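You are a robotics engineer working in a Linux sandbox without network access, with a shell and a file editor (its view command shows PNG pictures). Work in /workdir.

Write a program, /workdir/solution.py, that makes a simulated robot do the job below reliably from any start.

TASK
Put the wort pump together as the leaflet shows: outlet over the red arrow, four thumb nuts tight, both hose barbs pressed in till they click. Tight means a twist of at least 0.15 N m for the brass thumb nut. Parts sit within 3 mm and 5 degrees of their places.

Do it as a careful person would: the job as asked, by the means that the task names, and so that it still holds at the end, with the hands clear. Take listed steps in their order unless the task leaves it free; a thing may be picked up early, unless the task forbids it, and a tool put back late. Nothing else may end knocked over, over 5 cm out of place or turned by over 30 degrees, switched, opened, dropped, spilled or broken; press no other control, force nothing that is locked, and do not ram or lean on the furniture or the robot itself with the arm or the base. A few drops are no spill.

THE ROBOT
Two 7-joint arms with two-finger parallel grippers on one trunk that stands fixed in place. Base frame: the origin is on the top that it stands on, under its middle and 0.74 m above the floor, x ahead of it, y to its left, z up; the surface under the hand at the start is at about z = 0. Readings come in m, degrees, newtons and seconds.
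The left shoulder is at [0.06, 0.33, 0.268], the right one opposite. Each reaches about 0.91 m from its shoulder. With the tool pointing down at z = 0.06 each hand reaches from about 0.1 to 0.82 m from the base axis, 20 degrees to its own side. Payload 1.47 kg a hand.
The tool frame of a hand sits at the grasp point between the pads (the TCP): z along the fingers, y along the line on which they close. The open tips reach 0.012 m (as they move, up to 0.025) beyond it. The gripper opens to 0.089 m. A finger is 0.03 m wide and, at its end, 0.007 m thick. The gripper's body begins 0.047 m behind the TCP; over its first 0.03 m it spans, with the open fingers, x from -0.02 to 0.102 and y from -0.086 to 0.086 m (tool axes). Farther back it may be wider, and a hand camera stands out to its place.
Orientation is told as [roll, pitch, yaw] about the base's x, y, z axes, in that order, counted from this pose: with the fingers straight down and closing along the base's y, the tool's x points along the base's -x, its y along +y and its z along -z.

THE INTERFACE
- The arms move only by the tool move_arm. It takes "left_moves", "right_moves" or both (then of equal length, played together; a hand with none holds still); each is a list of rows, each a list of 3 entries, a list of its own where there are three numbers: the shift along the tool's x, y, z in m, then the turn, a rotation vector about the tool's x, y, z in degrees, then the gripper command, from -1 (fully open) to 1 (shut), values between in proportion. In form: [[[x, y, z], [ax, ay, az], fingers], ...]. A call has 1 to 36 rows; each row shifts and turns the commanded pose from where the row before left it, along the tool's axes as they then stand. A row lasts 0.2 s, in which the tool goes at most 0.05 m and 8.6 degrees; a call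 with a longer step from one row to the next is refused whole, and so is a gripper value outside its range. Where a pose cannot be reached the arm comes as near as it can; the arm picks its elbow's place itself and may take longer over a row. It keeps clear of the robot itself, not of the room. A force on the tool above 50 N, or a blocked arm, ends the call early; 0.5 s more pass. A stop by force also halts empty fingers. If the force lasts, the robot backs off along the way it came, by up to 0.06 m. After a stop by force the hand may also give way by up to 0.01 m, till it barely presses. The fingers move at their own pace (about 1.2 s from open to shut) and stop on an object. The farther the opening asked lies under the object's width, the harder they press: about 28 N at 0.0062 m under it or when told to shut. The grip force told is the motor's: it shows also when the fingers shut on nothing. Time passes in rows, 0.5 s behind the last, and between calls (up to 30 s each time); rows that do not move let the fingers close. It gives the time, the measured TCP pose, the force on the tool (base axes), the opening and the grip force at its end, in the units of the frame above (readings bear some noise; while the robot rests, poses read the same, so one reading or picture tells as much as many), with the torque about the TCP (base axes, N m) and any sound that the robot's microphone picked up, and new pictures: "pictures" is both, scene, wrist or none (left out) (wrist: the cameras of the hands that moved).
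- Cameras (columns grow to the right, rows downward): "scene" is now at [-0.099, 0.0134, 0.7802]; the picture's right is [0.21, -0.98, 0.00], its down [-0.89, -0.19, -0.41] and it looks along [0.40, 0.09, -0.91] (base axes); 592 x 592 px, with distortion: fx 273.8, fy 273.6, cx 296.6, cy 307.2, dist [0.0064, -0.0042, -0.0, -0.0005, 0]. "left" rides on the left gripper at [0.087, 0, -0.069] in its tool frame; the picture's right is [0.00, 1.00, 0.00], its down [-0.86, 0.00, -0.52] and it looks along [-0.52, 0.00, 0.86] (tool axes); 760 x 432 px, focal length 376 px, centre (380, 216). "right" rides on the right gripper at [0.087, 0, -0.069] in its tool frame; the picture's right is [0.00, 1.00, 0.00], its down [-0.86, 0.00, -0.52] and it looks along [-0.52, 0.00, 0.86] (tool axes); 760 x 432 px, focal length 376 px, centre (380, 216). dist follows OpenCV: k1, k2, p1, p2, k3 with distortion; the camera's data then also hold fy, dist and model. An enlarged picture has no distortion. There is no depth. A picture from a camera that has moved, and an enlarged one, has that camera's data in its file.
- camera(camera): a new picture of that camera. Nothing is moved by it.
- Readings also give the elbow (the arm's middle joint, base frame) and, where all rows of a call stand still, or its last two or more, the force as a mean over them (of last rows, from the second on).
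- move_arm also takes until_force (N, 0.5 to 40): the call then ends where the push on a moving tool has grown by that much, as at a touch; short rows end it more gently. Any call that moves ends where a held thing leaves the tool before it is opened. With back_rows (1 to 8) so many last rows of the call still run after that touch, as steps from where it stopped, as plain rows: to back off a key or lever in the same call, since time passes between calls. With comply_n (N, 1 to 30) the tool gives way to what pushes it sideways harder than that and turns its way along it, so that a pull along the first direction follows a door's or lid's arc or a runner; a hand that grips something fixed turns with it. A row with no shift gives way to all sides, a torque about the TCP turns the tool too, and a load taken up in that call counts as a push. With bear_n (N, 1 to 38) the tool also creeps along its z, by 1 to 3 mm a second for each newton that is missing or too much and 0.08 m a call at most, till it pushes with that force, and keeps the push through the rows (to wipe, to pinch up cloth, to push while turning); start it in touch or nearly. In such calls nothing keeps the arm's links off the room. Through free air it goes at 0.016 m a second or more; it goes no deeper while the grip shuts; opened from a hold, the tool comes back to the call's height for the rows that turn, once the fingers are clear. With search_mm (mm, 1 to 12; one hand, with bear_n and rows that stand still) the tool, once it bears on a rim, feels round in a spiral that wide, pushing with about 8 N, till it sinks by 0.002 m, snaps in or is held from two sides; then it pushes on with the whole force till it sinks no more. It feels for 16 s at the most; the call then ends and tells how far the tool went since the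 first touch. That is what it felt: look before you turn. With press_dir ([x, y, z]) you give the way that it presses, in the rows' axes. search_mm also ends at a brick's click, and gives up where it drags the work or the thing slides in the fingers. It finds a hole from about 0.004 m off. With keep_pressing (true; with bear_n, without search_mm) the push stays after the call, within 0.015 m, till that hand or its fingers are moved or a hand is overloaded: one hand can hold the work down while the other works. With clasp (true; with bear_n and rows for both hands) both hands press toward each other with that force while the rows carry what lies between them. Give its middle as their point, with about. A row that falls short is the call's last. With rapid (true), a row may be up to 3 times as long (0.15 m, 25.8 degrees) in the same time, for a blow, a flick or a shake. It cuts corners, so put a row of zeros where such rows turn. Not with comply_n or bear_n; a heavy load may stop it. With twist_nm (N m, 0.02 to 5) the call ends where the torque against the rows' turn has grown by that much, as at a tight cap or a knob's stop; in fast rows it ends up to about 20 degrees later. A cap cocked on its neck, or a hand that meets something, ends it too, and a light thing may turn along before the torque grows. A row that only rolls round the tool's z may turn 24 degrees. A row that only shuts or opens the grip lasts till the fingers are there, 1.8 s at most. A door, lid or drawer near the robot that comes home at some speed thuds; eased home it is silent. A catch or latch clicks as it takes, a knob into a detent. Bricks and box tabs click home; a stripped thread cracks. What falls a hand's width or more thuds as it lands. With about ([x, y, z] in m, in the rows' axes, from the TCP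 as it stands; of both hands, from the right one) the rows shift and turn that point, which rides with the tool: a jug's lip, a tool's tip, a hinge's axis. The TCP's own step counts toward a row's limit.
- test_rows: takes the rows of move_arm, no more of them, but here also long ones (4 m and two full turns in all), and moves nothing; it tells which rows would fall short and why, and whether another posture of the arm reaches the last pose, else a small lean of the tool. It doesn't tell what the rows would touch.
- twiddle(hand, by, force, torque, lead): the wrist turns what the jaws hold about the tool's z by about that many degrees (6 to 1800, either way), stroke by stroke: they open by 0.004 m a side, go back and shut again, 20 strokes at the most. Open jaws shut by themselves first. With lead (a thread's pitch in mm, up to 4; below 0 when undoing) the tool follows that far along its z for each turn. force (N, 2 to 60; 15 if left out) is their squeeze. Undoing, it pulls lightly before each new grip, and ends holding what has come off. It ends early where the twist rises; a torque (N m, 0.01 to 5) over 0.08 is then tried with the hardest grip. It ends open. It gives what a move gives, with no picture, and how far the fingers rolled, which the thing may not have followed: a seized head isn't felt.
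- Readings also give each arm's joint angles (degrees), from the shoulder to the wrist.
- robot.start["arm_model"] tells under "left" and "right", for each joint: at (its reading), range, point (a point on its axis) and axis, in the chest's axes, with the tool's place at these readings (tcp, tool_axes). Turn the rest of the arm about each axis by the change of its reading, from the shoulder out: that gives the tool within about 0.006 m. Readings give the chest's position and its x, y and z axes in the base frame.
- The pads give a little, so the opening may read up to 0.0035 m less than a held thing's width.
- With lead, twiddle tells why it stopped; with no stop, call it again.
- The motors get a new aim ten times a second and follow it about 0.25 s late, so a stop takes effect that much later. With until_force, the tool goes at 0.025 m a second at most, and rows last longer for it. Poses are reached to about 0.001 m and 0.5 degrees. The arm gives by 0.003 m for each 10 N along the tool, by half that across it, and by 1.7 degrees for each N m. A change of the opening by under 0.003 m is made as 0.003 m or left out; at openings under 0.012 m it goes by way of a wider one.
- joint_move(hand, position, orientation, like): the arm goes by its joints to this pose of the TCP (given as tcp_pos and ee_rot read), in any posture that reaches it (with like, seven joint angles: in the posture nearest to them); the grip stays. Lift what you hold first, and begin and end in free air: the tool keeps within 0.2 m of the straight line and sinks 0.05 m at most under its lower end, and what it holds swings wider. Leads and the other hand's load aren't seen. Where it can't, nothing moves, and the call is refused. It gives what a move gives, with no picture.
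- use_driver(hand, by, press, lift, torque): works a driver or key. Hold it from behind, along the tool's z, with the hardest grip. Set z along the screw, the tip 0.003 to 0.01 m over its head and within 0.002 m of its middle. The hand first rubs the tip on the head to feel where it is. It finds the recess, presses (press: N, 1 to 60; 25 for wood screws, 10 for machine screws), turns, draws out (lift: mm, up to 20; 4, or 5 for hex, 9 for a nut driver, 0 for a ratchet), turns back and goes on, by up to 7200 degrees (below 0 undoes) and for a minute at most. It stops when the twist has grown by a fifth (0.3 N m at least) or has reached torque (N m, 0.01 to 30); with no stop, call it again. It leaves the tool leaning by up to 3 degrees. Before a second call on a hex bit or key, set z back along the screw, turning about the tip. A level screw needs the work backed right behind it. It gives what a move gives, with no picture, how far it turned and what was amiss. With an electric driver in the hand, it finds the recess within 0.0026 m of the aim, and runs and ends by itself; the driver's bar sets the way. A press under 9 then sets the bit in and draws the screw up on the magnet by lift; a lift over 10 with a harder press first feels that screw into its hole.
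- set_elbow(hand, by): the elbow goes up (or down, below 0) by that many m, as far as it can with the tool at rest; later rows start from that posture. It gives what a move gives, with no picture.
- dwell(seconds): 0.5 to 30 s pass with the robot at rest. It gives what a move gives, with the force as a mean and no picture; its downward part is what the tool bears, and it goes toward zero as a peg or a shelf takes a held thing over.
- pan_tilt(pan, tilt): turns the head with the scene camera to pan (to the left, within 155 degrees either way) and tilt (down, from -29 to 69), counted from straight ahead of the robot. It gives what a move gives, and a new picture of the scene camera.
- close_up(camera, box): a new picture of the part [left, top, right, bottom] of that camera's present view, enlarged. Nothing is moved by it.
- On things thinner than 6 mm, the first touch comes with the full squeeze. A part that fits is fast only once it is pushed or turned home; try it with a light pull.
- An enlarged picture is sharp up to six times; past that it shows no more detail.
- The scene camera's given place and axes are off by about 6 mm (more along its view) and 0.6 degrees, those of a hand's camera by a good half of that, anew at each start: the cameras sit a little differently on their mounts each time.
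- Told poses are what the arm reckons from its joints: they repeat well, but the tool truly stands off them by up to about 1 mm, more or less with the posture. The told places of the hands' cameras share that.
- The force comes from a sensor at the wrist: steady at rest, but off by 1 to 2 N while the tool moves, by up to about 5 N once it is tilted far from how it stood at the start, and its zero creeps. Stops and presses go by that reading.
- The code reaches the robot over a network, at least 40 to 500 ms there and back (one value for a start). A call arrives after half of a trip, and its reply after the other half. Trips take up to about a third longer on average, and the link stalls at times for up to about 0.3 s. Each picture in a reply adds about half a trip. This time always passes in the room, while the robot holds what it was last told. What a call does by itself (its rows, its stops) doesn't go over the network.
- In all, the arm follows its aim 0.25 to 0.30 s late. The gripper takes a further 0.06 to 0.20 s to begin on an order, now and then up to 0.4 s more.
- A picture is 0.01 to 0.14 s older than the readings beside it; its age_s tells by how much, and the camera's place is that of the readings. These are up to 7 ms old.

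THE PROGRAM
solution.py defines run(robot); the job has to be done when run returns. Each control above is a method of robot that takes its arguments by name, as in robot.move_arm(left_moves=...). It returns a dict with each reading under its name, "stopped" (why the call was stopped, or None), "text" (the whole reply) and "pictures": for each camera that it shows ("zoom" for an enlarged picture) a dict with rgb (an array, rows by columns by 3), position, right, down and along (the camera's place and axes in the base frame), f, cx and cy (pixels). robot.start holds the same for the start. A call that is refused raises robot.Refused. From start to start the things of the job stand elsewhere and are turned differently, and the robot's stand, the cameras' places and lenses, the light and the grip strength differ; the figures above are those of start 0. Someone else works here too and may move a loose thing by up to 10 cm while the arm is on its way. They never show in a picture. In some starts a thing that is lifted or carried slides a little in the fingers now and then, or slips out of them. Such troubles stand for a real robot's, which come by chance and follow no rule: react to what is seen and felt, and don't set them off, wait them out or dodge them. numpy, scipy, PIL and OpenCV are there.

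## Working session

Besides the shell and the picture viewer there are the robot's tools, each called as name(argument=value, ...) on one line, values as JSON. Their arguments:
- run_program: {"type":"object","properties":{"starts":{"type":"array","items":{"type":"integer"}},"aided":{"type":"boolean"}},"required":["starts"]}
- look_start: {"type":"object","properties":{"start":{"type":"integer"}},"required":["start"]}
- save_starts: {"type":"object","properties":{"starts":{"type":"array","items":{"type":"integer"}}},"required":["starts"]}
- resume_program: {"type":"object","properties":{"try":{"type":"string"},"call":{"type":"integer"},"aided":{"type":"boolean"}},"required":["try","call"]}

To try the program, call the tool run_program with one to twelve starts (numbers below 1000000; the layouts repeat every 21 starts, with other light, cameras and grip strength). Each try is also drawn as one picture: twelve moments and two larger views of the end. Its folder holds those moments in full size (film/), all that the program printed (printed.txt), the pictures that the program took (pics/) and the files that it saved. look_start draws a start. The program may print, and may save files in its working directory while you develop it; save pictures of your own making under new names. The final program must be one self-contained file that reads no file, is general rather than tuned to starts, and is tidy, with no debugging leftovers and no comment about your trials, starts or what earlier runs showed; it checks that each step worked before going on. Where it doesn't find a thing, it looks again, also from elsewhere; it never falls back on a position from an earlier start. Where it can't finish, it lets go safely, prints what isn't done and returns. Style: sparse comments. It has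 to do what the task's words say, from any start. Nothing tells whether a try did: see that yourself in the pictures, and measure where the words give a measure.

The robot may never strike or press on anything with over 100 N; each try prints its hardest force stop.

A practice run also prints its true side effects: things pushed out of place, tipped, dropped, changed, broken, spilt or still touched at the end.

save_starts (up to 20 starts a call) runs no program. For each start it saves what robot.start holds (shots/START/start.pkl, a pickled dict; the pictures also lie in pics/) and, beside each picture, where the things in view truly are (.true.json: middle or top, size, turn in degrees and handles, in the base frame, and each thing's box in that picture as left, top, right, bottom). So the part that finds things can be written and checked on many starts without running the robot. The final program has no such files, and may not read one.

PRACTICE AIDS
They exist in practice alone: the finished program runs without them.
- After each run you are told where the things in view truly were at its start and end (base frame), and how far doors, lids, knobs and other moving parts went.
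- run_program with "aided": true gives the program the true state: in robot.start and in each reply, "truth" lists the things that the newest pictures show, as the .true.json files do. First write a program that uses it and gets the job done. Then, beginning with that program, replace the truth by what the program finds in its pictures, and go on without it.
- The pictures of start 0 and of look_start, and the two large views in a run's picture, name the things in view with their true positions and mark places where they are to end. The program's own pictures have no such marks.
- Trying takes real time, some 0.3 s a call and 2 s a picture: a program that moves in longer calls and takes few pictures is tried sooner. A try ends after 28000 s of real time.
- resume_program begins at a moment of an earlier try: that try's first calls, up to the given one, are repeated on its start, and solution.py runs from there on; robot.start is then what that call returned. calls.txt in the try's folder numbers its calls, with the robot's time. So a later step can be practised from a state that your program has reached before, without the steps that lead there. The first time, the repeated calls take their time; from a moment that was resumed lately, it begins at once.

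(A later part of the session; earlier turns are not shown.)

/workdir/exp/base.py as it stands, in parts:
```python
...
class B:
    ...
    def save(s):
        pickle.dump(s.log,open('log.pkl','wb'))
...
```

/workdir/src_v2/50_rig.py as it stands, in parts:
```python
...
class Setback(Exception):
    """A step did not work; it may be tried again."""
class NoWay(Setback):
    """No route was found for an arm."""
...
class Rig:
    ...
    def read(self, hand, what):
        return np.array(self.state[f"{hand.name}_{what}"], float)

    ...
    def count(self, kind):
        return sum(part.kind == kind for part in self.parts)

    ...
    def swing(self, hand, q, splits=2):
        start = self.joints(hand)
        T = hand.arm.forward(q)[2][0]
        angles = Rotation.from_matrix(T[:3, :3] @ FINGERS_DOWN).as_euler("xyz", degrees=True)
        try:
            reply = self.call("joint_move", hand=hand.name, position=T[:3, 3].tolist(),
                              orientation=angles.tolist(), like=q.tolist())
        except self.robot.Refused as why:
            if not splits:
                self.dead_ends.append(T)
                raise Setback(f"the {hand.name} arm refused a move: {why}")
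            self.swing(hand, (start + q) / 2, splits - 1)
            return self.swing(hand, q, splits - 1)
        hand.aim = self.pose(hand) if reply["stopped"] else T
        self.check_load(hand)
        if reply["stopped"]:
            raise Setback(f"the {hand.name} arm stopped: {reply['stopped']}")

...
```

```bash
cd /workdir; nproc; for d in runs/039_start* runs/044_start*; do echo "$d $(stat -c %y $d/solution.py | cut -c12-19) $(stat -c %y $d/film.png | cut -c12-19) first_pic $(ls -tr --time-style=+%T -l $d/pics | sed -n 2p | awk '{print $6}') calls $(wc -l < $d/calls.txt) $(tail -n1 $d/calls.txt)"; done; stat -c '%y %n' final_v1.py final_v2.py; cat runs/044_start204/printed.txt; cat runs/039_start193/printed.txt runs/039_start196/printed.txt
```

```text
2
runs/039_start188 09:51:50 00:00:00 first_pic 00:00:00 calls 689 689 1210.7 s joint_move
runs/039_start189 09:51:50 00:00:00 first_pic 00:00:00 calls 643 643 1095.0 s joint_move
runs/039_start190 09:51:49 00:00:00 first_pic 00:00:00 calls 642 642 1136.1 s joint_move
runs/039_start191 09:53:09 00:00:00 first_pic 00:00:00 calls 615 615 1100.9 s joint_move
runs/039_start192 09:53:09 00:00:00 first_pic 00:00:00 calls 642 642 1230.9 s joint_move
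runs/039_start193 09:52:27 00:00:00 first_pic 00:00:00 calls 796 796 1415.7 s joint_move
runs/039_start194 09:52:28 00:00:00 first_pic 00:00:00 calls 633 633 1111.9 s joint_move
runs/039_start195 09:53:08 00:00:00 first_pic 00:00:00 calls 680 680 1438.8 s joint_move
runs/039_start196 09:53:09 00:00:00 first_pic 00:00:00 calls 824 824 1657.2 s joint_move
runs/039_start197 09:52:27 00:00:00 first_pic 00:00:00 calls 617 617 1057.6 s joint_move
runs/039_start198 09:52:27 00:00:00 first_pic 00:00:00 calls 636 636 1187.2 s joint_move
runs/039_start199 09:51:49 00:00:00 first_pic 00:00:00 calls 652 652 1199.9 s joint_move
runs/044_start200 13:35:44 00:00:00 first_pic 00:00:00 calls 791 791 1481.7 s joint_move
runs/044_start201 13:36:38 00:00:00 first_pic 00:00:00 calls 653 653 1101.3 s joint_move
runs/044_start202 13:37:07 00:00:00 first_pic 00:00:00 calls 708 708 1405.4 s joint_move
runs/044_start203 13:34:18 00:00:00 first_pic 00:00:00 calls 596 596 1239.7 s joint_move
runs/044_start204 13:34:19 00:00:00 first_pic 00:00:00 calls 911 911 1984.8 s joint_move
runs/044_start205 13:37:02 00:00:00 first_pic 00:00:00 calls 646 646 1297.0 s joint_move
runs/044_start206 13:35:44 00:00:00 first_pic 00:00:00 calls 635 635 1104.7 s joint_move
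runs/044_start207 13:34:18 00:00:00 first_pic 00:00:00 calls 657 657 1111.4 s joint_move
runs/044_start208 13:35:45 00:00:00 first_pic 00:00:00 calls 738 738 1370.6 s joint_move
runs/044_start209 13:34:07 00:00:00 first_pic 00:00:00 calls 673 673 1332.0 s joint_move
runs/044_start210 13:37:12 00:00:00 first_pic 00:00:00 calls 677 677 1375.8 s joint_move
runs/044_start211 13:35:28 00:00:00 first_pic 00:00:00 calls 655 655 1188.4 s joint_move
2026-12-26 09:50:21.217333358 +0000 final_v1.py
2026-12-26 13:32:54.339983452 +0000 final_v2.py
Trying again: the nut has left the right hand.
Trying again: the blue barb has left the left hand.
Trying again: the blue barb has left the left hand.
Trying again: the red barb has left the right hand.
Trying again: the left arm refused a move: it found no way there; nothing moved.
The pump is assembled.
Trying again: the right arm refused a move: it found no way there; nothing moved.
Trying again: the sleeve has left the right hand.
Trying again: the nut has left the left hand.
Trying again: no room to turn the nut.
Trying again: no room to turn the nut.
Trying again: no room to turn the nut.
The pump is assembled.
Trying again: the jaws did not close on the nut.
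Trying again: no free way for the right arm.
Trying again: the right arm stopped: stopped (right hand): the force on the tool passed its limit at 64 N (the readings are from after the stop); the commanded pose is now the measured one.
Trying again: the left arm refused a move: it found no way there; nothing moved.
The pump is assembled.
```

```bash
cd /workdir; ls runs/044_start200/pics | tail -n 40; f=$(ls runs/044_start200/pics/*.json | tail -n 1); cat $f; grep -n "NoWay" src/*.py
```

```text
640_zoom.json
640_zoom.png
642_zoom.json
642_zoom.png
678_left.json
678_left.png
680_zoom.json
680_zoom.png
692_zoom.json
692_zoom.png
695_zoom.json
695_zoom.png
707_zoom.json
707_zoom.png
712_zoom.json
712_zoom.png
725_left.json
725_left.png
727_zoom.json
727_zoom.png
742_zoom.json
742_zoom.png
751_zoom.json
751_zoom.png
771_left.json
771_left.png
773_zoom.json
773_zoom.png
791_zoom.json
791_zoom.png
806_zoom.json
806_zoom.png
826_left.json
826_left.png
828_zoom.json
828_zoom.png
843_zoom.json
843_zoom.png
846_zoom.json
846_zoom.png
{"position": [0.1361, -0.0747, 0.1798], "right": [-0.9153, 0.4026, 0.008], "down": [-0.1046, -0.2568, 0.9608], "along": [0.3889, 0.8786, 0.2772], "f": 510.5, "cx": 515.7, "cy": 293.1, "age_s": 0.078}src/50_rig.py:13:class NoWay(Setback):
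src/50_rig.py:220:        except NoWay:
src/50_rig.py:226:            with suppress(NoWay):
src/50_rig.py:241:            raise NoWay(f"no free way for the {hand.name} arm")
src/50_rig.py:274:        except NoWay:
src/50_rig.py:365:            with suppress(NoWay):
src/50_rig.py:369:            raise NoWay(f"the {hand.name} camera cannot get round to look")
src/60_world.py:236:            with suppress(NoWay):
```

```bash
cd /workdir; sed -n 228,242p src/60_world.py; python - <<'E'
p='src/50_rig.py'
s=open(p).read()
old='''                raise Setback(f"the {hand.name} arm refused a move: {why}")'''
new='''                raise NoWay(f"the {hand.name} arm refused a move: {why}")'''
assert s.count(old)==1
s=s.replace(old,new)
open(p,'w').write(s)
E
python final.py; diff final_v2.py solution.py; python -m pyflakes solution.py; python -c "import ast;ast.parse(open('solution.py').read());print('ok')"; ls runs | sed 's/.*start//' | sort -n | uniq | tr '\n' ' '; echo; ls shots | sort -n | tr '\n' ' '
```

```text
    def face(self, target, distance, leans, points):
        """Aim the better placed hand's camera at a target, so that most of the points show. Gives that hand."""
        options = []
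        for hand in self.hands:
            merits, postures, _ = self.viewpoints(hand, target, distance, leans, points)
            options += [(merits[k] + 0.6 * hand.calibrated, hand, postures[k]) for k in np.argsort(-merits)[:1]]
        for _, hand, q in sorted(options, key=lambda option: -option[0]):
            with suppress(NoWay):
                self.travel(hand, q)
                return hand
        return None

    def measure_board(self):
        """Find the board closely, and tell whether that worked."""
unused top []
unused attrs set()
2733 lines
1217c1217
<                 raise Setback(f"the {hand.name} arm refused a move: {why}")
---
>                 raise NoWay(f"the {hand.name} arm refused a move: {why}")
ok
0 2 4 6 12 14 16 22 24 26 32 105 106 108 109 110 111 112 113 114 115 116 117 118 119 120 121 122 123 124 126 127 128 129 130 131 132 133 134 135 136 137 138 139 140 141 142 143 144 145 147 148 149 150 151 152 153 154 155 156 157 158 159 160 161 162 163 164 165 166 168 171 172 175 178 188 189 190 191 192 193 194 195 196 197 198 199 200 201 202 203 204 205 206 207 208 209 210 211 217 222 227 231 235 238 240 244 259 
0 1 2 3 4 5 6 7 8 9 10 11 12 13 14 15 16 17 18 19 python3.13: No module named pyflakes
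```

```bash
cd /workdir; cp solution.py final_v3.py; rm -rf src_v3; cp -r src src_v3
```

```text
(no output)
```

run_program(starts=[200,212,213,214,215,216,218,219,220,221,223,224])

```text
start 200: the program ran to its end; ended at 1426 s after 715 calls; force stops 0; side effects: none; picture: runs/045_start200/film.png
truly, at the start (base frame, m): pump motor middle [0.282, 0.092, 0.065], turned -144.0 degrees; pump housing middle [0.421, 0.439, 0.025], turned 118.0 degrees; thrust washer middle [0.093, -0.176, 0.039], turned -136.0 degrees; impeller middle [0.313, 0.231, 0.012], turned 134.0 degrees; thrust washer middle [0.055, -0.136, 0.039], turned -136.0 degrees; housing seal middle [0.152, -0.078, 0.039], turned -136.0 degrees; pump cover middle [0.691, 0.287, 0.014], turned -69.0 degrees; stud sleeve middle [0.485, 0.222, 0.009], turned -87.0 degrees; stud sleeve middle [0.483, 0.286, 0.009], turned 0.0 degrees; stud sleeve middle [0.272, 0.265, 0.009], turned -170.0 degrees; stud sleeve middle [0.436, 0.144, 0.009], turned 141.0 degrees; brass thumb nut middle [0.233, 0.242, 0.008], turned 68.0 degrees; brass thumb nut middle [0.105, 0.062, 0.008], turned -98.0 degrees; brass thumb nut middle [0.182, 0.286, 0.008], turned 88.0 degrees; brass thumb nut middle [0.176, -0.311, 0.008], turned 109.0 degrees; blue hose barb middle [0.206, -0.222, 0.011], turned -124.0 degrees
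truly, at the end (base frame, m): pump motor middle [0.283, 0.092, 0.065], turned -144.0 degrees; pump housing middle [0.271, 0.083, 0.091], turned -144.0 degrees; pump cover middle [0.283, 0.092, 0.126], turned -54.0 degrees; stud sleeve middle [0.235, 0.1, 0.103], turned 36.0 degrees; stud sleeve middle [0.275, 0.044, 0.103], turned 57.0 degrees; brass thumb nut middle [0.275, 0.045, 0.128], turned 33.0 degrees; brass thumb nut middle [0.29, 0.14, 0.128], turned -162.0 degrees; brass thumb nut middle [0.33, 0.085, 0.128], turned 72.0 degrees; brass thumb nut middle [0.235, 0.1, 0.128], turned 26.0 degrees; blue hose barb middle [0.283, 0.092, 0.151], turned -50.0 degrees; red hose barb middle [0.233, 0.055, 0.127], turned -129.0 degrees
Trying again: the blue barb does not go down to its seat.
Trying again: the blue barb does not go down to its seat.
The pump is assembled.

start 212: the program ran to its end; ended at 1079 s after 628 calls; force stops 0; side effects: none; picture: runs/045_start212/film.png
truly, at the start (base frame, m): pump motor middle [0.332, 0.225, 0.065], turned -108.0 degrees; pump housing middle [0.356, 0.408, 0.025], turned -104.0 degrees; ceramic shaft middle [0.436, -0.088, 0.028], turned -103.0 degrees; thrust washer middle [0.382, -0.075, 0.039], turned -103.0 degrees; impeller middle [0.17, 0.086, 0.012], turned -36.0 degrees; thrust washer middle [0.329, -0.063, 0.039], turned -103.0 degrees; housing seal middle [0.377, 0.039, 0.039], turned -103.0 degrees; pump cover middle [0.349, 0.664, 0.014], turned 151.0 degrees; stud sleeve middle [0.218, 0.173, 0.009], turned 11.0 degrees; stud sleeve middle [0.328, 0.511, 0.009], turned 171.0 degrees; stud sleeve middle [0.382, 0.542, 0.009], turned -33.0 degrees; brass thumb nut middle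 [0.61, -0.112, 0.008], turned 102.0 degrees; brass thumb nut middle [0.474, 0.163, 0.008], turned 42.0 degrees; brass thumb nut middle [0.312, -0.163, 0.008], turned -137.0 degrees; brass thumb nut middle [0.407, -0.156, 0.008], turned -57.0 degrees; blue hose barb middle [0.486, 0.275, 0.011], turned 162.0 degrees
truly, at the end (base frame, m): pump motor middle [0.332, 0.225, 0.065], turned -108.0 degrees; pump housing middle [0.328, 0.211, 0.091], turned -108.0 degrees; pump cover middle [0.333, 0.225, 0.126], turned 72.0 degrees; stud sleeve middle [0.29, 0.204, 0.103], turned 84.0 degrees; stud sleeve middle [0.354, 0.182, 0.103], turned -173.0 degrees; brass thumb nut middle [0.375, 0.247, 0.128], turned 175.0 degrees; brass thumb nut middle [0.354, 0.182, 0.128], turned 25.0 degrees; brass thumb nut middle [0.311, 0.268, 0.128], turned -38.0 degrees; brass thumb nut middle [0.289, 0.204, 0.128], turned -70.0 degrees; blue hose barb middle [0.333, 0.225, 0.151], turned -138.0 degrees; red hose barb middle [0.313, 0.166, 0.127], turned -77.0 degrees
Trying again: the nut has left the left hand.
The pump is assembled.

start 213: the program ran to its end; ended at 1125 s after 637 calls; force stops 0; side effects: none; picture: runs/045_start213/film.png
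truly, at the start (base frame, m): pump motor middle [0.341, -0.031, 0.065], turned 164.0 degrees; pump housing middle [0.231, 0.249, 0.025], turned 129.0 degrees; ceramic shaft middle [0.492, -0.444, 0.028], turned -91.0 degrees; thrust washer middle [0.437, -0.443, 0.039], turned -91.0 degrees; impeller middle [0.112, 0.094, 0.012], turned 27.0 degrees; thrust washer middle [0.382, -0.443, 0.039], turned -91.0 degrees; housing seal middle [0.408, -0.333, 0.039], turned -91.0 degrees; pump cover middle [0.463, 0.248, 0.014], turned 93.0 degrees; stud sleeve middle [0.343, -0.186, 0.009], turned -168.0 degrees; stud sleeve middle [0.164, -0.002, 0.009], turned 90.0 degrees; stud sleeve middle [0.225, -0.167, 0.009], turned 90.0 degrees; stud sleeve middle [0.462, -0.153, 0.009], turned -95.0 degrees; brass thumb nut middle [0.487, -0.542, 0.008], turned -83.0 degrees; brass thumb nut middle [0.622, -0.31, 0.008], turned 39.0 degrees; brass thumb nut middle [0.383, -0.165, 0.008], turned -93.0 degrees; blue hose barb middle [0.288, -0.355, 0.011], turned -52.0 degrees
truly, at the end (base frame, m): pump motor middle [0.341, -0.031, 0.065], turned 164.0 degrees; pump housing middle [0.327, -0.026, 0.091], turned 165.0 degrees; ceramic shaft middle [0.341, -0.03, 0.093], turned 13.0 degrees; thrust washer middle [0.342, -0.031, 0.08], turned 29.0 degrees; housing seal middle [0.342, -0.03, 0.109], turned -92.0 degrees; pump cover middle [0.341, -0.03, 0.126], turned 165.0 degrees; stud sleeve middle [0.317, 0.012, 0.103], turned -93.0 degrees; stud sleeve middle [0.299, -0.055, 0.103], turned 54.0 degrees; brass thumb nut middle [0.383, -0.007, 0.128], turned -61.0 degrees; brass thumb nut middle [0.364, -0.073, 0.128], turned -69.0 degrees; brass thumb nut middle [0.317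, 0.011, 0.128], turned 52.0 degrees; brass thumb nut middle [0.299, -0.054, 0.128], turned -141.0 degrees; blue hose barb middle [0.341, -0.03, 0.151], turned -165.0 degrees; red hose barb middle [0.281, -0.014, 0.127], turned 133.0 degrees
Trying again: the cover has left the right hand.
The pump is assembled.

start 214: the program ran to its end; ended at 1322 s after 754 calls; force stops 0; side effects: none; picture: runs/045_start214/film.png
truly, at the start (base frame, m): pump motor middle [0.206, 0.21, 0.065], turned 136.0 degrees; pump housing middle [0.461, 0.087, 0.025], turned -138.0 degrees; ceramic shaft middle [0.156, -0.22, 0.028], turned -137.0 degrees; thrust washer middle [0.119, -0.18, 0.039], turned -137.0 degrees; impeller middle [0.325, 0.124, 0.012], turned -163.0 degrees; thrust washer middle [0.081, -0.14, 0.039], turned -137.0 degrees; housing seal middle [0.179, -0.083, 0.039], turned -137.0 degrees; pump cover middle [0.69, 0.196, 0.014], turned -156.0 degrees; stud sleeve middle [0.438, 0.276, 0.009], turned 121.0 degrees; stud sleeve middle [0.337, 0.447, 0.009], turned 144.0 degrees; stud sleeve middle [0.54, 0.178, 0.009], turned 20.0 degrees; stud sleeve middle [0.39, 0.321, 0.009], turned -126.0 degrees; brass thumb nut middle [0.235, 0.032, 0.008], turned -110.0 degrees; brass thumb nut middle [0.147, 0.08, 0.008], turned 69.0 degrees; brass thumb nut middle [0.282, -0.017, 0.008], turned 5.0 degrees; brass thumb nut middle [0.076, 0.207, 0.008], turned -109.0 degrees
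truly, at the end (base frame, m): pump motor middle [0.206, 0.21, 0.065], turned 136.0 degrees; pump housing middle [0.195, 0.22, 0.091], turned 136.0 degrees; pump cover middle [0.206, 0.209, 0.126], turned 136.0 degrees; brass thumb nut middle [0.158, 0.209, 0.128], turned -151.0 degrees; brass thumb nut middle [0.254, 0.211, 0.128], turned 10.0 degrees; brass thumb nut middle [0.205, 0.258, 0.128], turned -4.0 degrees; brass thumb nut middle [0.207, 0.162, 0.128], turned -166.0 degrees; blue hose barb middle [0.206, 0.209, 0.151], turned -119.0 degrees; red hose barb middle [0.16, 0.253, 0.127], turned 16.0 degrees
Trying again: the jaws did not close on the sleeve.
Trying again: no room to turn the nut.
Trying again: no room to turn the nut.
Trying again: no room to turn the nut.
Trying again: no room to turn the nut.
Trying again: the right arm refused a move: it found no way there; nothing moved.
Trying again: the red barb lies otherwise than it seemed.
The pump is assembled.

start 215: the program ran to its end; ended at 1157 s after 664 calls; force stops 0; side effects: none; picture: runs/045_start215/film.png
truly, at the start (base frame, m): pump motor middle [0.186, -0.087, 0.065], turned 51.0 degrees; pump housing middle [0.4, -0.013, 0.025], turned -19.0 degrees; ceramic shaft middle [0.465, -0.44, 0.028], turned -90.0 degrees; thrust washer middle [0.41, -0.44, 0.039], turned -90.0 degrees; impeller middle [0.275, 0.235, 0.012], turned 146.0 degrees; thrust washer middle [0.355, -0.44, 0.039], turned -90.0 degrees; housing seal middle [0.38, -0.33, 0.039], turned -90.0 degrees; pump cover middle [0.459, 0.323, 0.014], turned 98.0 degrees; stud sleeve middle [0.436, 0.163, 0.009], turned -47.0 degrees; stud sleeve middle [0.448, 0.245, 0.009], turned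 -57.0 degrees; stud sleeve middle [0.343, 0.156, 0.009], turned -178.0 degrees; stud sleeve middle [0.509, 0.045, 0.009], turned -136.0 degrees; brass thumb nut middle [0.285, 0.126, 0.008], turned -67.0 degrees; brass thumb nut middle [0.414, -0.221, 0.008], turned 141.0 degrees; brass thumb nut middle [0.382, -0.134, 0.008], turned 54.0 degrees; brass thumb nut middle [0.577, -0.442, 0.008], turned -77.0 degrees
truly, at the end (base frame, m): pump motor middle [0.186, -0.087, 0.065], turned 51.0 degrees; pump housing middle [0.195, -0.076, 0.091], turned 51.0 degrees; pump cover middle [0.186, -0.087, 0.126], turned -39.0 degrees; stud sleeve middle [0.234, -0.082, 0.103], turned -91.0 degrees; stud sleeve middle [0.181, -0.039, 0.103], turned 128.0 degrees; stud sleeve middle [0.191, -0.135, 0.103], turned 79.0 degrees; brass thumb nut middle [0.233, -0.082, 0.128], turned -150.0 degrees; brass thumb nut middle [0.191, -0.135, 0.128], turned 144.0 degrees; brass thumb nut middle [0.18, -0.04, 0.128], turned 31.0 degrees; brass thumb nut middle [0.138, -0.092, 0.128], turned 23.0 degrees; blue hose barb middle [0.186, -0.087, 0.151], turned 99.0 degrees; red hose barb middle [0.225, -0.039, 0.127], turned 70.0 degrees
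Trying again: the jaws did not close on the sleeve.
Trying again: the red barb lies otherwise than it seemed.
The pump is assembled.

start 216: the program ran to its end; ended at 1557 s after 749 calls; force stops 0; side effects: none; picture: runs/045_start216/film.png
truly, at the start (base frame, m): pump motor middle [0.21, 0.164, 0.065], turned -132.0 degrees; pump housing middle [0.32, 0.437, 0.025], turned -130.0 degrees; thrust washer middle [0.103, -0.136, 0.039], turned -130.0 degrees; impeller middle [0.27, 0.042, 0.012], turned 139.0 degrees; thrust washer middle [0.061, -0.1, 0.039], turned -130.0 degrees; housing seal middle [0.151, -0.033, 0.039], turned -130.0 degrees; pump cover middle [0.502, 0.34, 0.014], turned 75.0 degrees; stud sleeve middle [0.044, 0.135, 0.009], turned 87.0 degrees; stud sleeve middle [0.466, 0.236, 0.009], turned -18.0 degrees; stud sleeve middle [0.351, 0.204, 0.009], turned -60.0 degrees; stud sleeve middle [0.39, 0.194, 0.009], turned 145.0 degrees; brass thumb nut middle [0.026, 0.228, 0.008], turned 41.0 degrees; brass thumb nut middle [-0.028, -0.184, 0.008], turned 42.0 degrees; brass thumb nut middle [0.173, -0.291, 0.008], turned -103.0 degrees; blue hose barb middle [0.088, 0.116, 0.011], turned 28.0 degrees; red hose barb middle [0.316, -0.018, 0.011], turned -148.0 degrees
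truly, at the end (base frame, m): pump motor middle [0.21, 0.164, 0.065], turned -132.0 degrees; pump housing middle [0.2, 0.154, 0.091], turned -132.0 degrees; pump cover middle [0.209, 0.164, 0.126], turned 49.0 degrees; stud sleeve middle [0.161, 0.161, 0.103], turned 62.0 degrees; stud sleeve middle [0.213, 0.116, 0.103], turned 67.0 degrees; brass thumb nut middle [0.258, 0.167, 0.128], turned 124.0 degrees; brass thumb nut middle [0.212, 0.116, 0.128], turned 5.0 degrees; brass thumb nut middle [0.162, 0.161, 0.128], turned -52.0 degrees; brass thumb nut middle [0.207, 0.212, 0.128], turned -170.0 degrees; blue hose barb middle [0.209, 0.164, 0.151], turned -87.0 degrees; red hose barb middle [0.168, 0.119, 0.127], turned -87.0 degrees
Trying again: no way to seat the seal as it is held.
Trying again: the right arm refused a move: it found no way there; nothing moved.
The pump is assembled.

start 218: the program ran to its end; ended at 1134 s after 625 calls; force stops 0; side effects: none; picture: runs/045_start218/film.png
truly, at the start (base frame, m): pump motor middle [0.353, 0.082, 0.065], turned -33.0 degrees; pump housing middle [0.494, 0.203, 0.025], turned -136.0 degrees; thrust washer middle [0.126, -0.154, 0.039], turned -135.0 degrees; impeller middle [0.239, 0.169, 0.012], turned -37.0 degrees; thrust washer middle [0.087, -0.115, 0.039], turned -135.0 degrees; housing seal middle [0.183, -0.055, 0.039], turned -135.0 degrees; pump cover middle [0.66, 0.269, 0.014], turned 8.0 degrees; stud sleeve middle [0.637, 0.392, 0.009], turned 42.0 degrees; stud sleeve middle [0.377, 0.315, 0.009], turned 98.0 degrees; stud sleeve middle [0.471, 0.428, 0.009], turned 101.0 degrees; stud sleeve middle [0.429, 0.276, 0.009], turned -32.0 degrees; brass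 thumb nut middle [0.176, 0.14, 0.008], turned 35.0 degrees; brass thumb nut middle [0.125, 0.254, 0.008], turned -146.0 degrees; brass thumb nut middle [0.333, -0.058, 0.008], turned -73.0 degrees; brass thumb nut middle [0.13, 0.071, 0.008], turned -60.0 degrees; blue hose barb middle [0.24, -0.244, 0.011], turned -38.0 degrees
truly, at the end (base frame, m): pump motor middle [0.353, 0.082, 0.065], turned -33.0 degrees; pump housing middle [0.367, 0.074, 0.091], turned -33.0 degrees; pump cover middle [0.353, 0.082, 0.126], turned -33.0 degrees; stud sleeve middle [0.364, 0.035, 0.103], turned 39.0 degrees; stud sleeve middle [0.401, 0.092, 0.103], turned 10.0 degrees; brass thumb nut middle [0.364, 0.035, 0.128], turned -20.0 degrees; brass thumb nut middle [0.343, 0.129, 0.128], turned 169.0 degrees; brass thumb nut middle [0.4, 0.092, 0.128], turned -84.0 degrees; brass thumb nut middle [0.306, 0.072, 0.128], turned -65.0 degrees; blue hose barb middle [0.353, 0.082, 0.151], turned -166.0 degrees; red hose barb middle [0.406, 0.049, 0.127], turned 10.0 degrees
The pump is assembled.

start 219: the program ran to its end; ended at 1328 s after 668 calls; force stops 0; side effects: none; picture: runs/045_start219/film.png
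truly, at the start (base frame, m): pump motor middle [0.281, -0.06, 0.065], turned -27.0 degrees; pump housing middle [0.463, -0.132, 0.025], turned -106.0 degrees; ceramic shaft middle [0.455, -0.462, 0.028], turned -92.0 degrees; thrust washer middle [0.4, -0.459, 0.039], turned -92.0 degrees; impeller middle [0.327, 0.081, 0.012], turned -124.0 degrees; thrust washer middle [0.345, -0.457, 0.039], turned -92.0 degrees; housing seal middle [0.374, -0.348, 0.039], turned -92.0 degrees; pump cover middle [0.363, 0.321, 0.014], turned 14.0 degrees; stud sleeve middle [0.27, -0.257, 0.009], turned -114.0 degrees; stud sleeve middle [0.399, 0.227, 0.009], turned 135.0 degrees; stud sleeve middle [0.544, 0.157, 0.009], turned -71.0 degrees; stud sleeve middle [0.14, 0.127, 0.009], turned 109.0 degrees; brass thumb nut middle [0.134, -0.16, 0.008], turned -179.0 degrees; brass thumb nut middle [0.207, -0.233, 0.008], turned 42.0 degrees; brass thumb nut middle [0.414, -0.232, 0.008], turned -52.0 degrees; brass thumb nut middle [0.275, -0.513, 0.008], turned 167.0 degrees
truly, at the end (base frame, m): pump motor middle [0.281, -0.06, 0.065], turned -27.0 degrees; pump housing middle [0.295, -0.068, 0.091], turned -27.0 degrees; pump cover middle [0.281, -0.06, 0.126], turned -28.0 degrees; stud sleeve middle [0.236, -0.075, 0.103], turned 169.0 degrees; stud sleeve middle [0.296, -0.106, 0.103], turned -112.0 degrees; stud sleeve middle [0.327, -0.046, 0.103], turned 157.0 degrees; brass thumb nut middle [0.327, -0.046, 0.128], turned 153.0 degrees; brass thumb nut middle [0.267, -0.015, 0.128], turned 0.0 degrees; brass thumb nut middle [0.235, -0.075, 0.128], turned -67.0 degrees; brass thumb nut middle [0.296, -0.106, 0.128], turned 174.0 degrees; blue hose barb middle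 [0.281, -0.06, 0.151], turned -75.0 degrees; red hose barb middle [0.337, -0.089, 0.127], turned -27.0 degrees
Trying again: the jaws did not close on the housing.
The pump is assembled.

start 220: the program ran to its end; ended at 1643 s after 770 calls; force stops 0; side effects: none; picture: runs/045_start220/film.png
truly, at the start (base frame, m): pump motor middle [0.256, 0.083, 0.065], turned -112.0 degrees; pump housing middle [0.626, 0.206, 0.025], turned -149.0 degrees; thrust washer middle [0.12, -0.177, 0.039], turned -135.0 degrees; impeller middle [0.064, 0.101, 0.012], turned -78.0 degrees; thrust washer middle [0.081, -0.138, 0.039], turned -135.0 degrees; housing seal middle [0.177, -0.078, 0.039], turned -135.0 degrees; pump cover middle [0.42, 0.296, 0.014], turned -175.0 degrees; stud sleeve middle [0.545, 0.346, 0.009], turned -48.0 degrees; stud sleeve middle [0.386, -0.018, 0.009], turned 46.0 degrees; stud sleeve middle [0.116, 0.024, 0.009], turned 50.0 degrees; stud sleeve middle [0.344, 0.242, 0.009], turned -42.0 degrees; brass thumb nut middle [0.415, 0.025, 0.008], turned 129.0 degrees; brass thumb nut middle [0.164, 0.17, 0.008], turned 129.0 degrees; brass thumb nut middle [-0.032, -0.14, 0.008], turned 111.0 degrees; brass thumb nut middle [0.082, -0.24, 0.008], turned -92.0 degrees; blue hose barb middle [0.298, -0.094, 0.011], turned -46.0 degrees
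truly, at the end (base frame, m): pump motor middle [0.256, 0.083, 0.065], turned -112.0 degrees; pump housing middle [0.252, 0.07, 0.091], turned -112.0 degrees; pump cover middle [0.256, 0.083, 0.126], turned 158.0 degrees; stud sleeve middle [0.212, 0.064, 0.103], turned -173.0 degrees; stud sleeve middle [0.276, 0.038, 0.103], turned -15.0 degrees; stud sleeve middle [0.301, 0.102, 0.103], turned 80.0 degrees; brass thumb nut middle [0.275, 0.038, 0.128], turned 42.0 degrees; brass thumb nut middle [0.237, 0.127, 0.128], turned 112.0 degrees; brass thumb nut middle [0.212, 0.064, 0.128], turned 70.0 degrees; brass thumb nut middle [0.301, 0.102, 0.128], turned -134.0 degrees; blue hose barb middle [0.256, 0.083, 0.151], turned -135.0 degrees; red hose barb middle [0.234, 0.025, 0.127], turned -108.0 degrees
Trying again: the jaws did not close on the sleeve.
Trying again: the cover has left the left hand.
Trying again: the cover does not show in the jaws as it should.
Trying again: the cover is not on its seat.
The pump is assembled.

start 221: the program ran to its end; ended at 1635 s after 865 calls; force stops 0; side effects: none; picture: runs/045_start221/film.png
truly, at the start (base frame, m): pump motor middle [0.282, 0.092, 0.065], turned -144.0 degrees; pump housing middle [0.421, 0.439, 0.025], turned 118.0 degrees; thrust washer middle [0.093, -0.176, 0.039], turned -136.0 degrees; impeller middle [0.313, 0.231, 0.012], turned 134.0 degrees; thrust washer middle [0.055, -0.136, 0.039], turned -136.0 degrees; housing seal middle [0.152, -0.078, 0.039], turned -136.0 degrees; pump cover middle [0.691, 0.287, 0.014], turned -69.0 degrees; stud sleeve middle [0.485, 0.222, 0.009], turned -87.0 degrees; stud sleeve middle [0.483, 0.286, 0.009], turned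 0.0 degrees; stud sleeve middle [0.272, 0.265, 0.009], turned -170.0 degrees; stud sleeve middle [0.436, 0.144, 0.009], turned 141.0 degrees; brass thumb nut middle [0.233, 0.242, 0.008], turned 68.0 degrees; brass thumb nut middle [0.105, 0.062, 0.008], turned -98.0 degrees; brass thumb nut middle [0.182, 0.286, 0.008], turned 88.0 degrees; brass thumb nut middle [0.176, -0.311, 0.008], turned 109.0 degrees; blue hose barb middle [0.206, -0.222, 0.011], turned -124.0 degrees
truly, at the end (base frame, m): pump motor middle [0.282, 0.092, 0.065], turned -144.0 degrees; pump housing middle [0.27, 0.084, 0.091], turned -144.0 degrees; pump cover middle [0.283, 0.092, 0.126], turned -144.0 degrees; stud sleeve middle [0.329, 0.085, 0.103], turned 106.0 degrees; stud sleeve middle [0.275, 0.045, 0.103], turned 27.0 degrees; brass thumb nut middle [0.275, 0.045, 0.128], turned -14.0 degrees; brass thumb nut middle [0.29, 0.14, 0.128], turned -167.0 degrees; brass thumb nut middle [0.33, 0.085, 0.128], turned 72.0 degrees; brass thumb nut middle [0.235, 0.1, 0.128], turned 19.0 degrees; blue hose barb middle [0.283, 0.092, 0.151], turned -7.0 degrees; red hose barb middle [0.232, 0.056, 0.127], turned -125.0 degrees
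Trying again: no way to seat the seal as it is held.
Trying again: the blue barb does not go down to its seat.
Trying again: the blue barb does not go down to its seat.
Trying again: the left arm refused a move: it found no way there; nothing moved.
Trying again: the left arm refused a move: it found no way there; nothing moved.
Trying again: the left arm refused a move: it found no way there; nothing moved.
The pump is assembled.

start 223: the program ran to its end; ended at 1329 s after 643 calls; force stops 0; side effects: none; picture: runs/045_start223/film.png
truly, at the start (base frame, m): pump motor middle [0.347, 0.031, 0.065], turned -16.0 degrees; pump housing middle [0.52, 0.115, 0.025], turned -168.0 degrees; thrust washer middle [0.089, -0.152, 0.039], turned -141.0 degrees; impeller middle [0.164, 0.192, 0.012], turned 4.0 degrees; thrust washer middle [0.054, -0.109, 0.039], turned -141.0 degrees; housing seal middle [0.156, -0.059, 0.039], turned -141.0 degrees; pump cover middle [0.726, 0.179, 0.014], turned -140.0 degrees; stud sleeve middle [0.537, 0.328, 0.009], turned 60.0 degrees; stud sleeve middle [0.566, 0.287, 0.009], turned -26.0 degrees; stud sleeve middle [0.442, 0.206, 0.009], turned 132.0 degrees; stud sleeve middle [0.47, 0.246, 0.009], turned 28.0 degrees; brass thumb nut middle [0.312, 0.219, 0.008], turned 72.0 degrees; brass thumb nut middle [0.237, 0.267, 0.008], turned -73.0 degrees; brass thumb nut middle [0.294, -0.154, 0.008], turned -104.0 degrees; brass thumb nut middle [0.22, 0.148, 0.008], turned 8.0 degrees; blue hose barb middle [0.232, -0.226, 0.011], turned -11.0 degrees
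truly, at the end (base frame, m): pump motor middle [0.346, 0.031, 0.065], turned -16.0 degrees; pump housing middle [0.36, 0.027, 0.091], turned -16.0 degrees; pump cover middle [0.346, 0.032, 0.126], turned 164.0 degrees; stud sleeve middle [0.37, -0.011, 0.103], turned -132.0 degrees; stud sleeve middle [0.389, 0.054, 0.103], turned -171.0 degrees; stud sleeve middle [0.305, 0.008, 0.103], turned 10.0 degrees; brass thumb nut middle [0.37, -0.011, 0.128], turned 52.0 degrees; brass thumb nut middle [0.323, 0.073, 0.128], turned -104.0 degrees; brass thumb nut middle [0.388, 0.055, 0.128], turned -119.0 degrees; brass thumb nut middle [0.304, 0.008, 0.128], turned -5.0 degrees; blue hose barb middle [0.346, 0.032, 0.151], turned -165.0 degrees; red hose barb middle [0.406, 0.013, 0.127], turned 25.0 degrees
The pump is assembled.

start 224: the program ran to its end; ended at 1308 s after 688 calls; force stops 0; side effects: none; picture: runs/045_start224/film.png
truly, at the start (base frame, m): pump motor middle [0.35, 0.116, 0.065], turned -93.0 degrees; pump housing middle [0.481, 0.495, 0.025], turned -83.0 degrees; ceramic shaft middle [0.49, -0.257, 0.028], turned -90.0 degrees; thrust washer middle [0.435, -0.258, 0.039], turned -90.0 degrees; impeller middle [0.212, 0.188, 0.012], turned -38.0 degrees; thrust washer middle [0.38, -0.258, 0.039], turned -90.0 degrees; housing seal middle [0.404, -0.148, 0.039], turned -90.0 degrees; pump cover middle [0.316, 0.386, 0.014], turned -33.0 degrees; stud sleeve middle [0.434, 0.239, 0.009], turned -59.0 degrees; stud sleeve middle [0.318, 0.268, 0.009], turned 154.0 degrees; stud sleeve middle [0.242, 0.121, 0.009], turned -158.0 degrees; stud sleeve middle [0.44, 0.064, 0.009], turned 100.0 degrees; brass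 thumb nut middle [0.365, -0.342, 0.008], turned 75.0 degrees; brass thumb nut middle [0.294, -0.111, 0.008], turned -36.0 degrees; brass thumb nut middle [0.349, -0.038, 0.008], turned -120.0 degrees; brass thumb nut middle [0.312, -0.305, 0.008], turned 87.0 degrees
truly, at the end (base frame, m): pump motor middle [0.35, 0.116, 0.065], turned -93.0 degrees; pump housing middle [0.349, 0.102, 0.091], turned -93.0 degrees; pump cover middle [0.351, 0.116, 0.126], turned -93.0 degrees; stud sleeve middle [0.315, 0.084, 0.103], turned 72.0 degrees; stud sleeve middle [0.382, 0.081, 0.103], turned 37.0 degrees; brass thumb nut middle [0.314, 0.084, 0.128], turned 54.0 degrees; brass thumb nut middle [0.317, 0.152, 0.128], turned -15.0 degrees; brass thumb nut middle [0.382, 0.081, 0.128], turned 167.0 degrees; brass thumb nut middle [0.385, 0.149, 0.128], turned 14.0 degrees; blue hose barb middle [0.351, 0.116, 0.151], turned -141.0 degrees; red hose barb middle [0.346, 0.054, 0.127], turned 175.0 degrees
Trying again: the cover has left the right hand.
Trying again: the red barb has left the right hand.
Trying again: the red barb is not on its seat.
The pump is assembled.
```

```bash
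cd /workdir; cmp solution.py final_v3.py && echo "solution = v3"; for s in 200 212 224; do cmp solution.py runs/045_start$s/solution.py; done; ls runs/045_start220/film; python - <<'E'
from PIL import Image
im=Image.open('runs/045_start220/film.png'); print(im.size)
E
grep -nE "dbg|open\(|start [0-9]|truth|SHORT|keep\(" solution.py | head
```

```text
solution = v3
00_0s.png
01_45s.png
02_96s.png
03_154s.png
04_246s.png
05_381s.png
06_529s.png
07_757s.png
08_936s.png
09_1161s.png
10_1356s.png
11_1643s.png
(1280, 1000)
```

View /workdir/runs/045_start220/film.png

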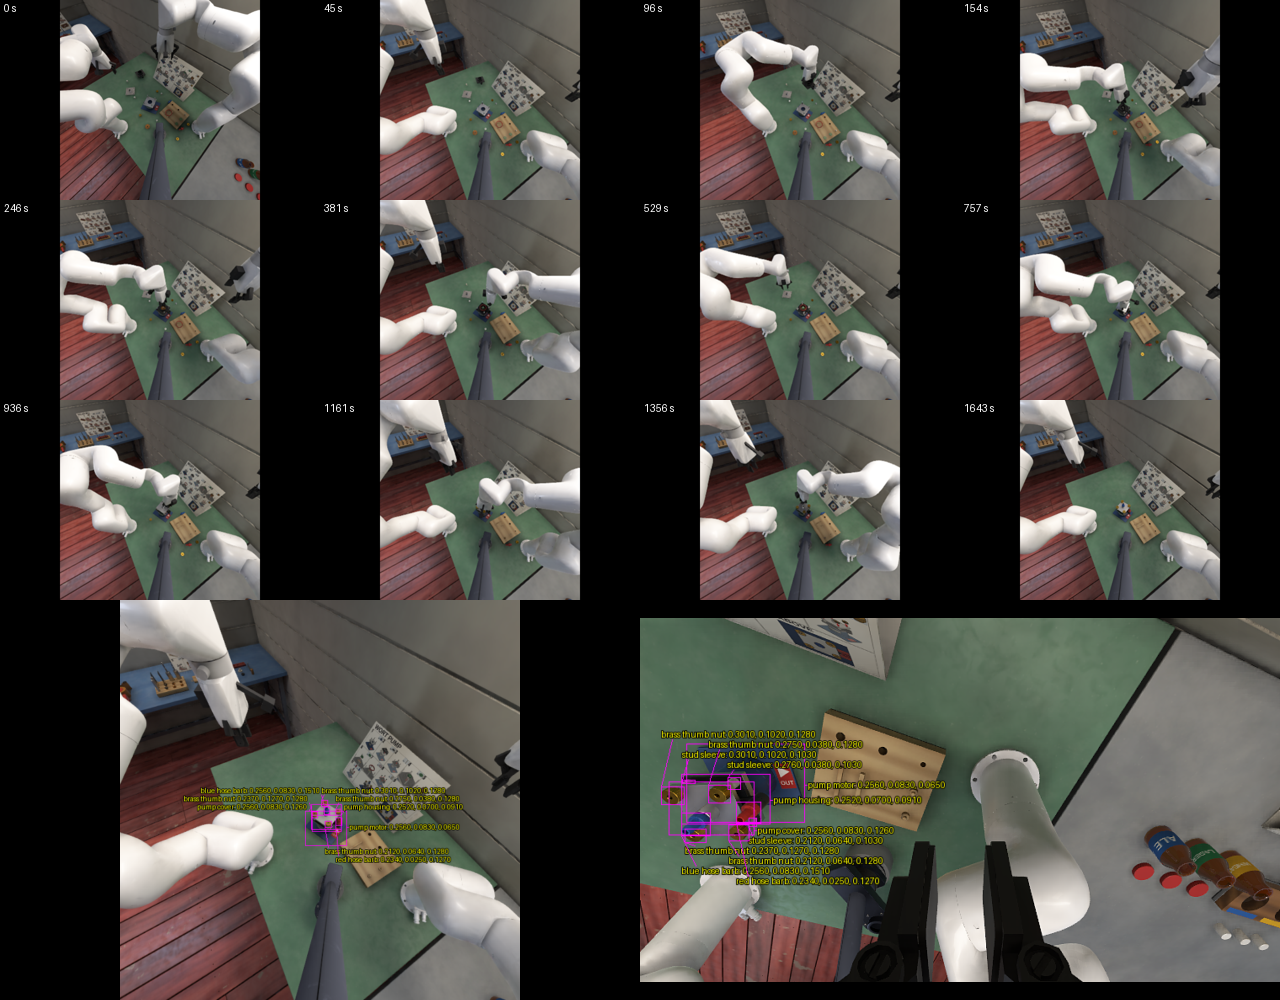

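```bash
cd /workdir; python - <<'E'
from PIL import Image, ImageDraw
import glob
S=[200,212,213,214,215,216,218,219,220,221,223,224]
M=Image.new('RGB',(4*450,3*450))
for i,s in enumerate(S):
    f=sorted(glob.glob(f'runs/045_start{s}/film/*.png'))[-1]
    im=Image.open(f).convert('RGB'); w,h=im.size
    im=im.crop((int(w*.17),int(h*.2),int(w*.87),int(h*.9))).resize((450,450),Image.LANCZOS)
    ImageDraw.Draw(im).text((5,5),str(s),fill=(255,255,0))
    M.paste(im,(450*(i%4),450*(i//4)))
M.save('/tmp/ends045.png')
E
```

```text
(no output)
```

View /tmp/ends045.png

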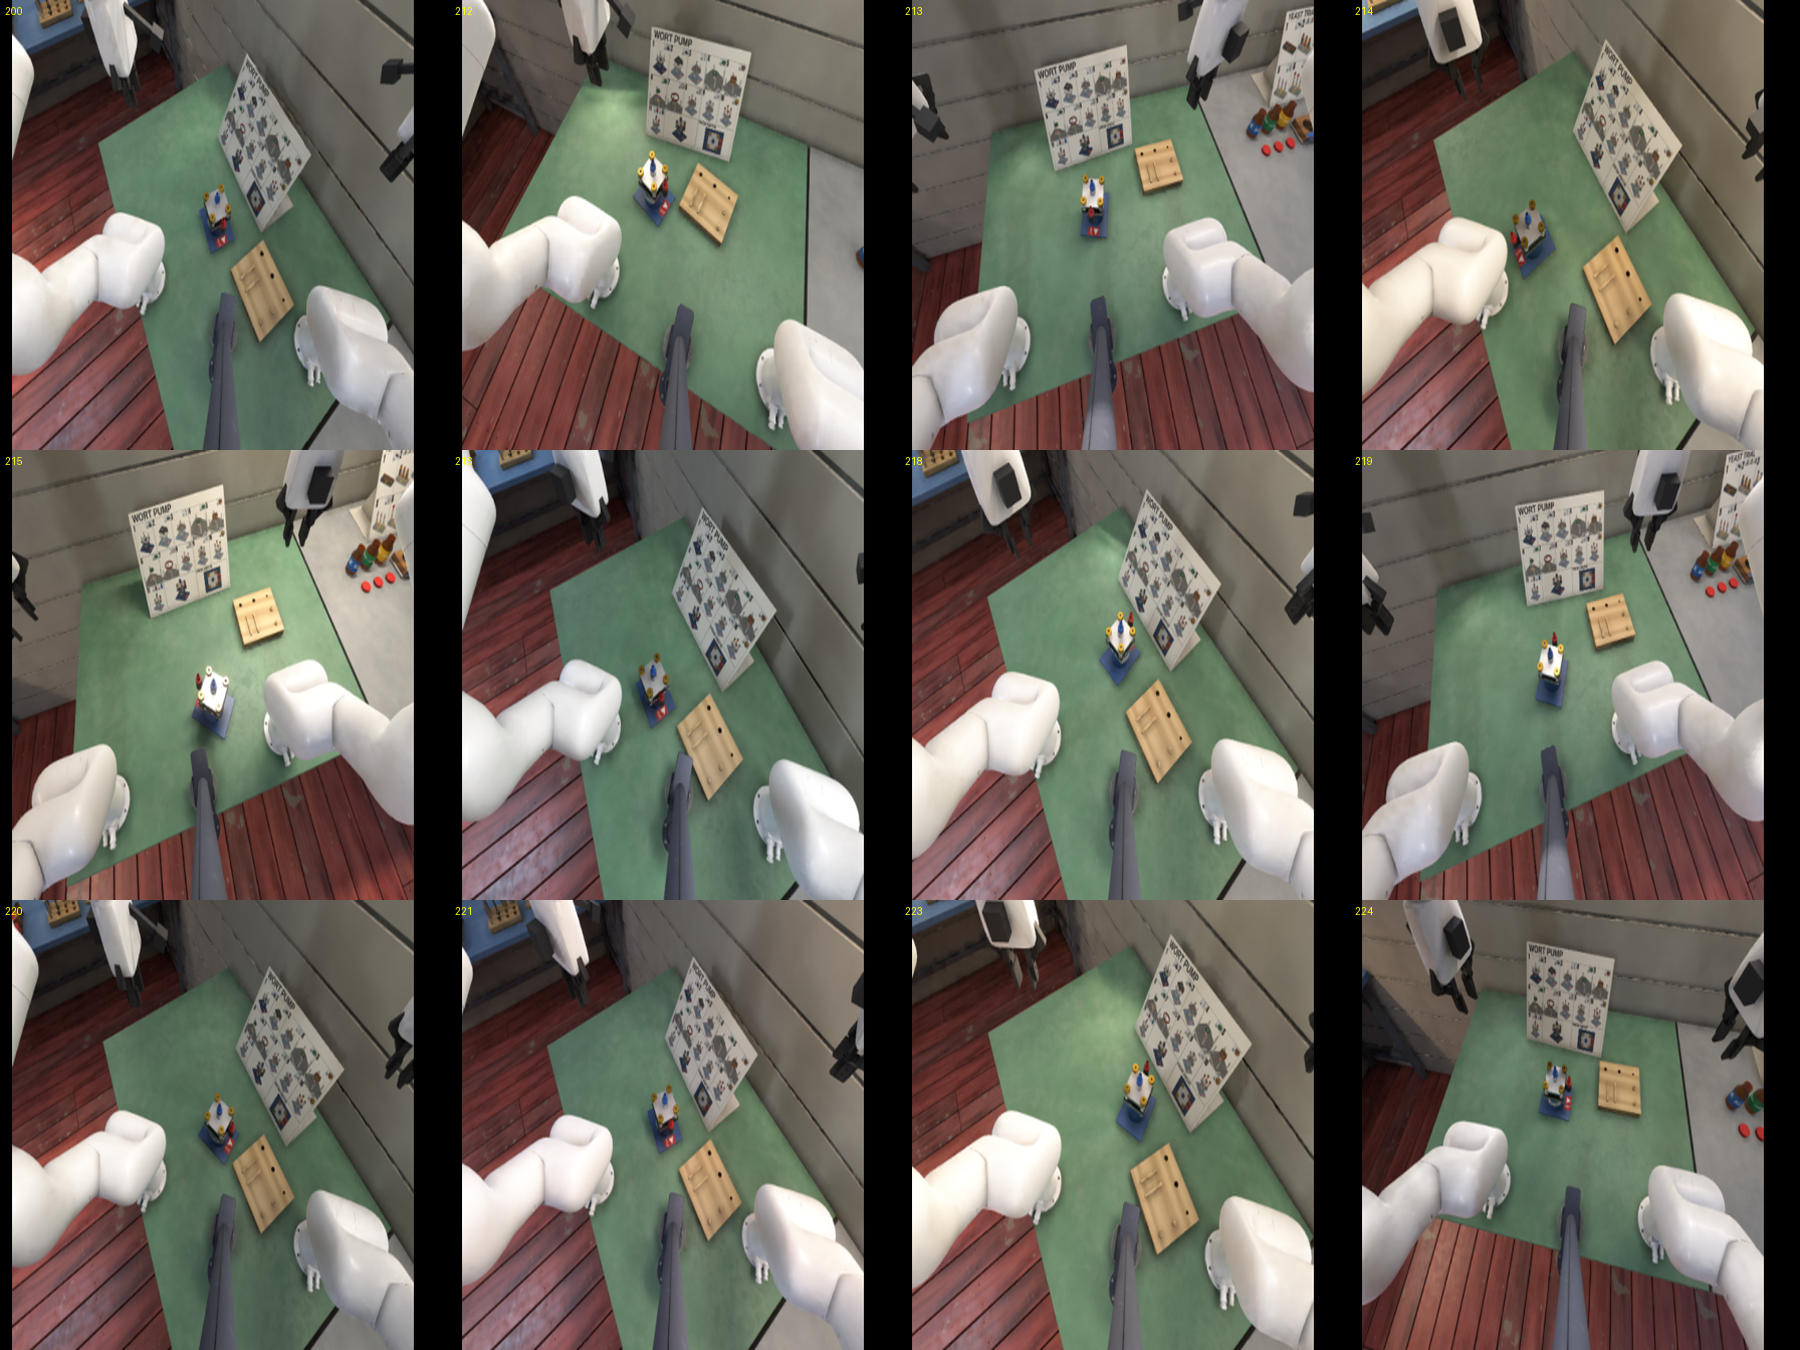

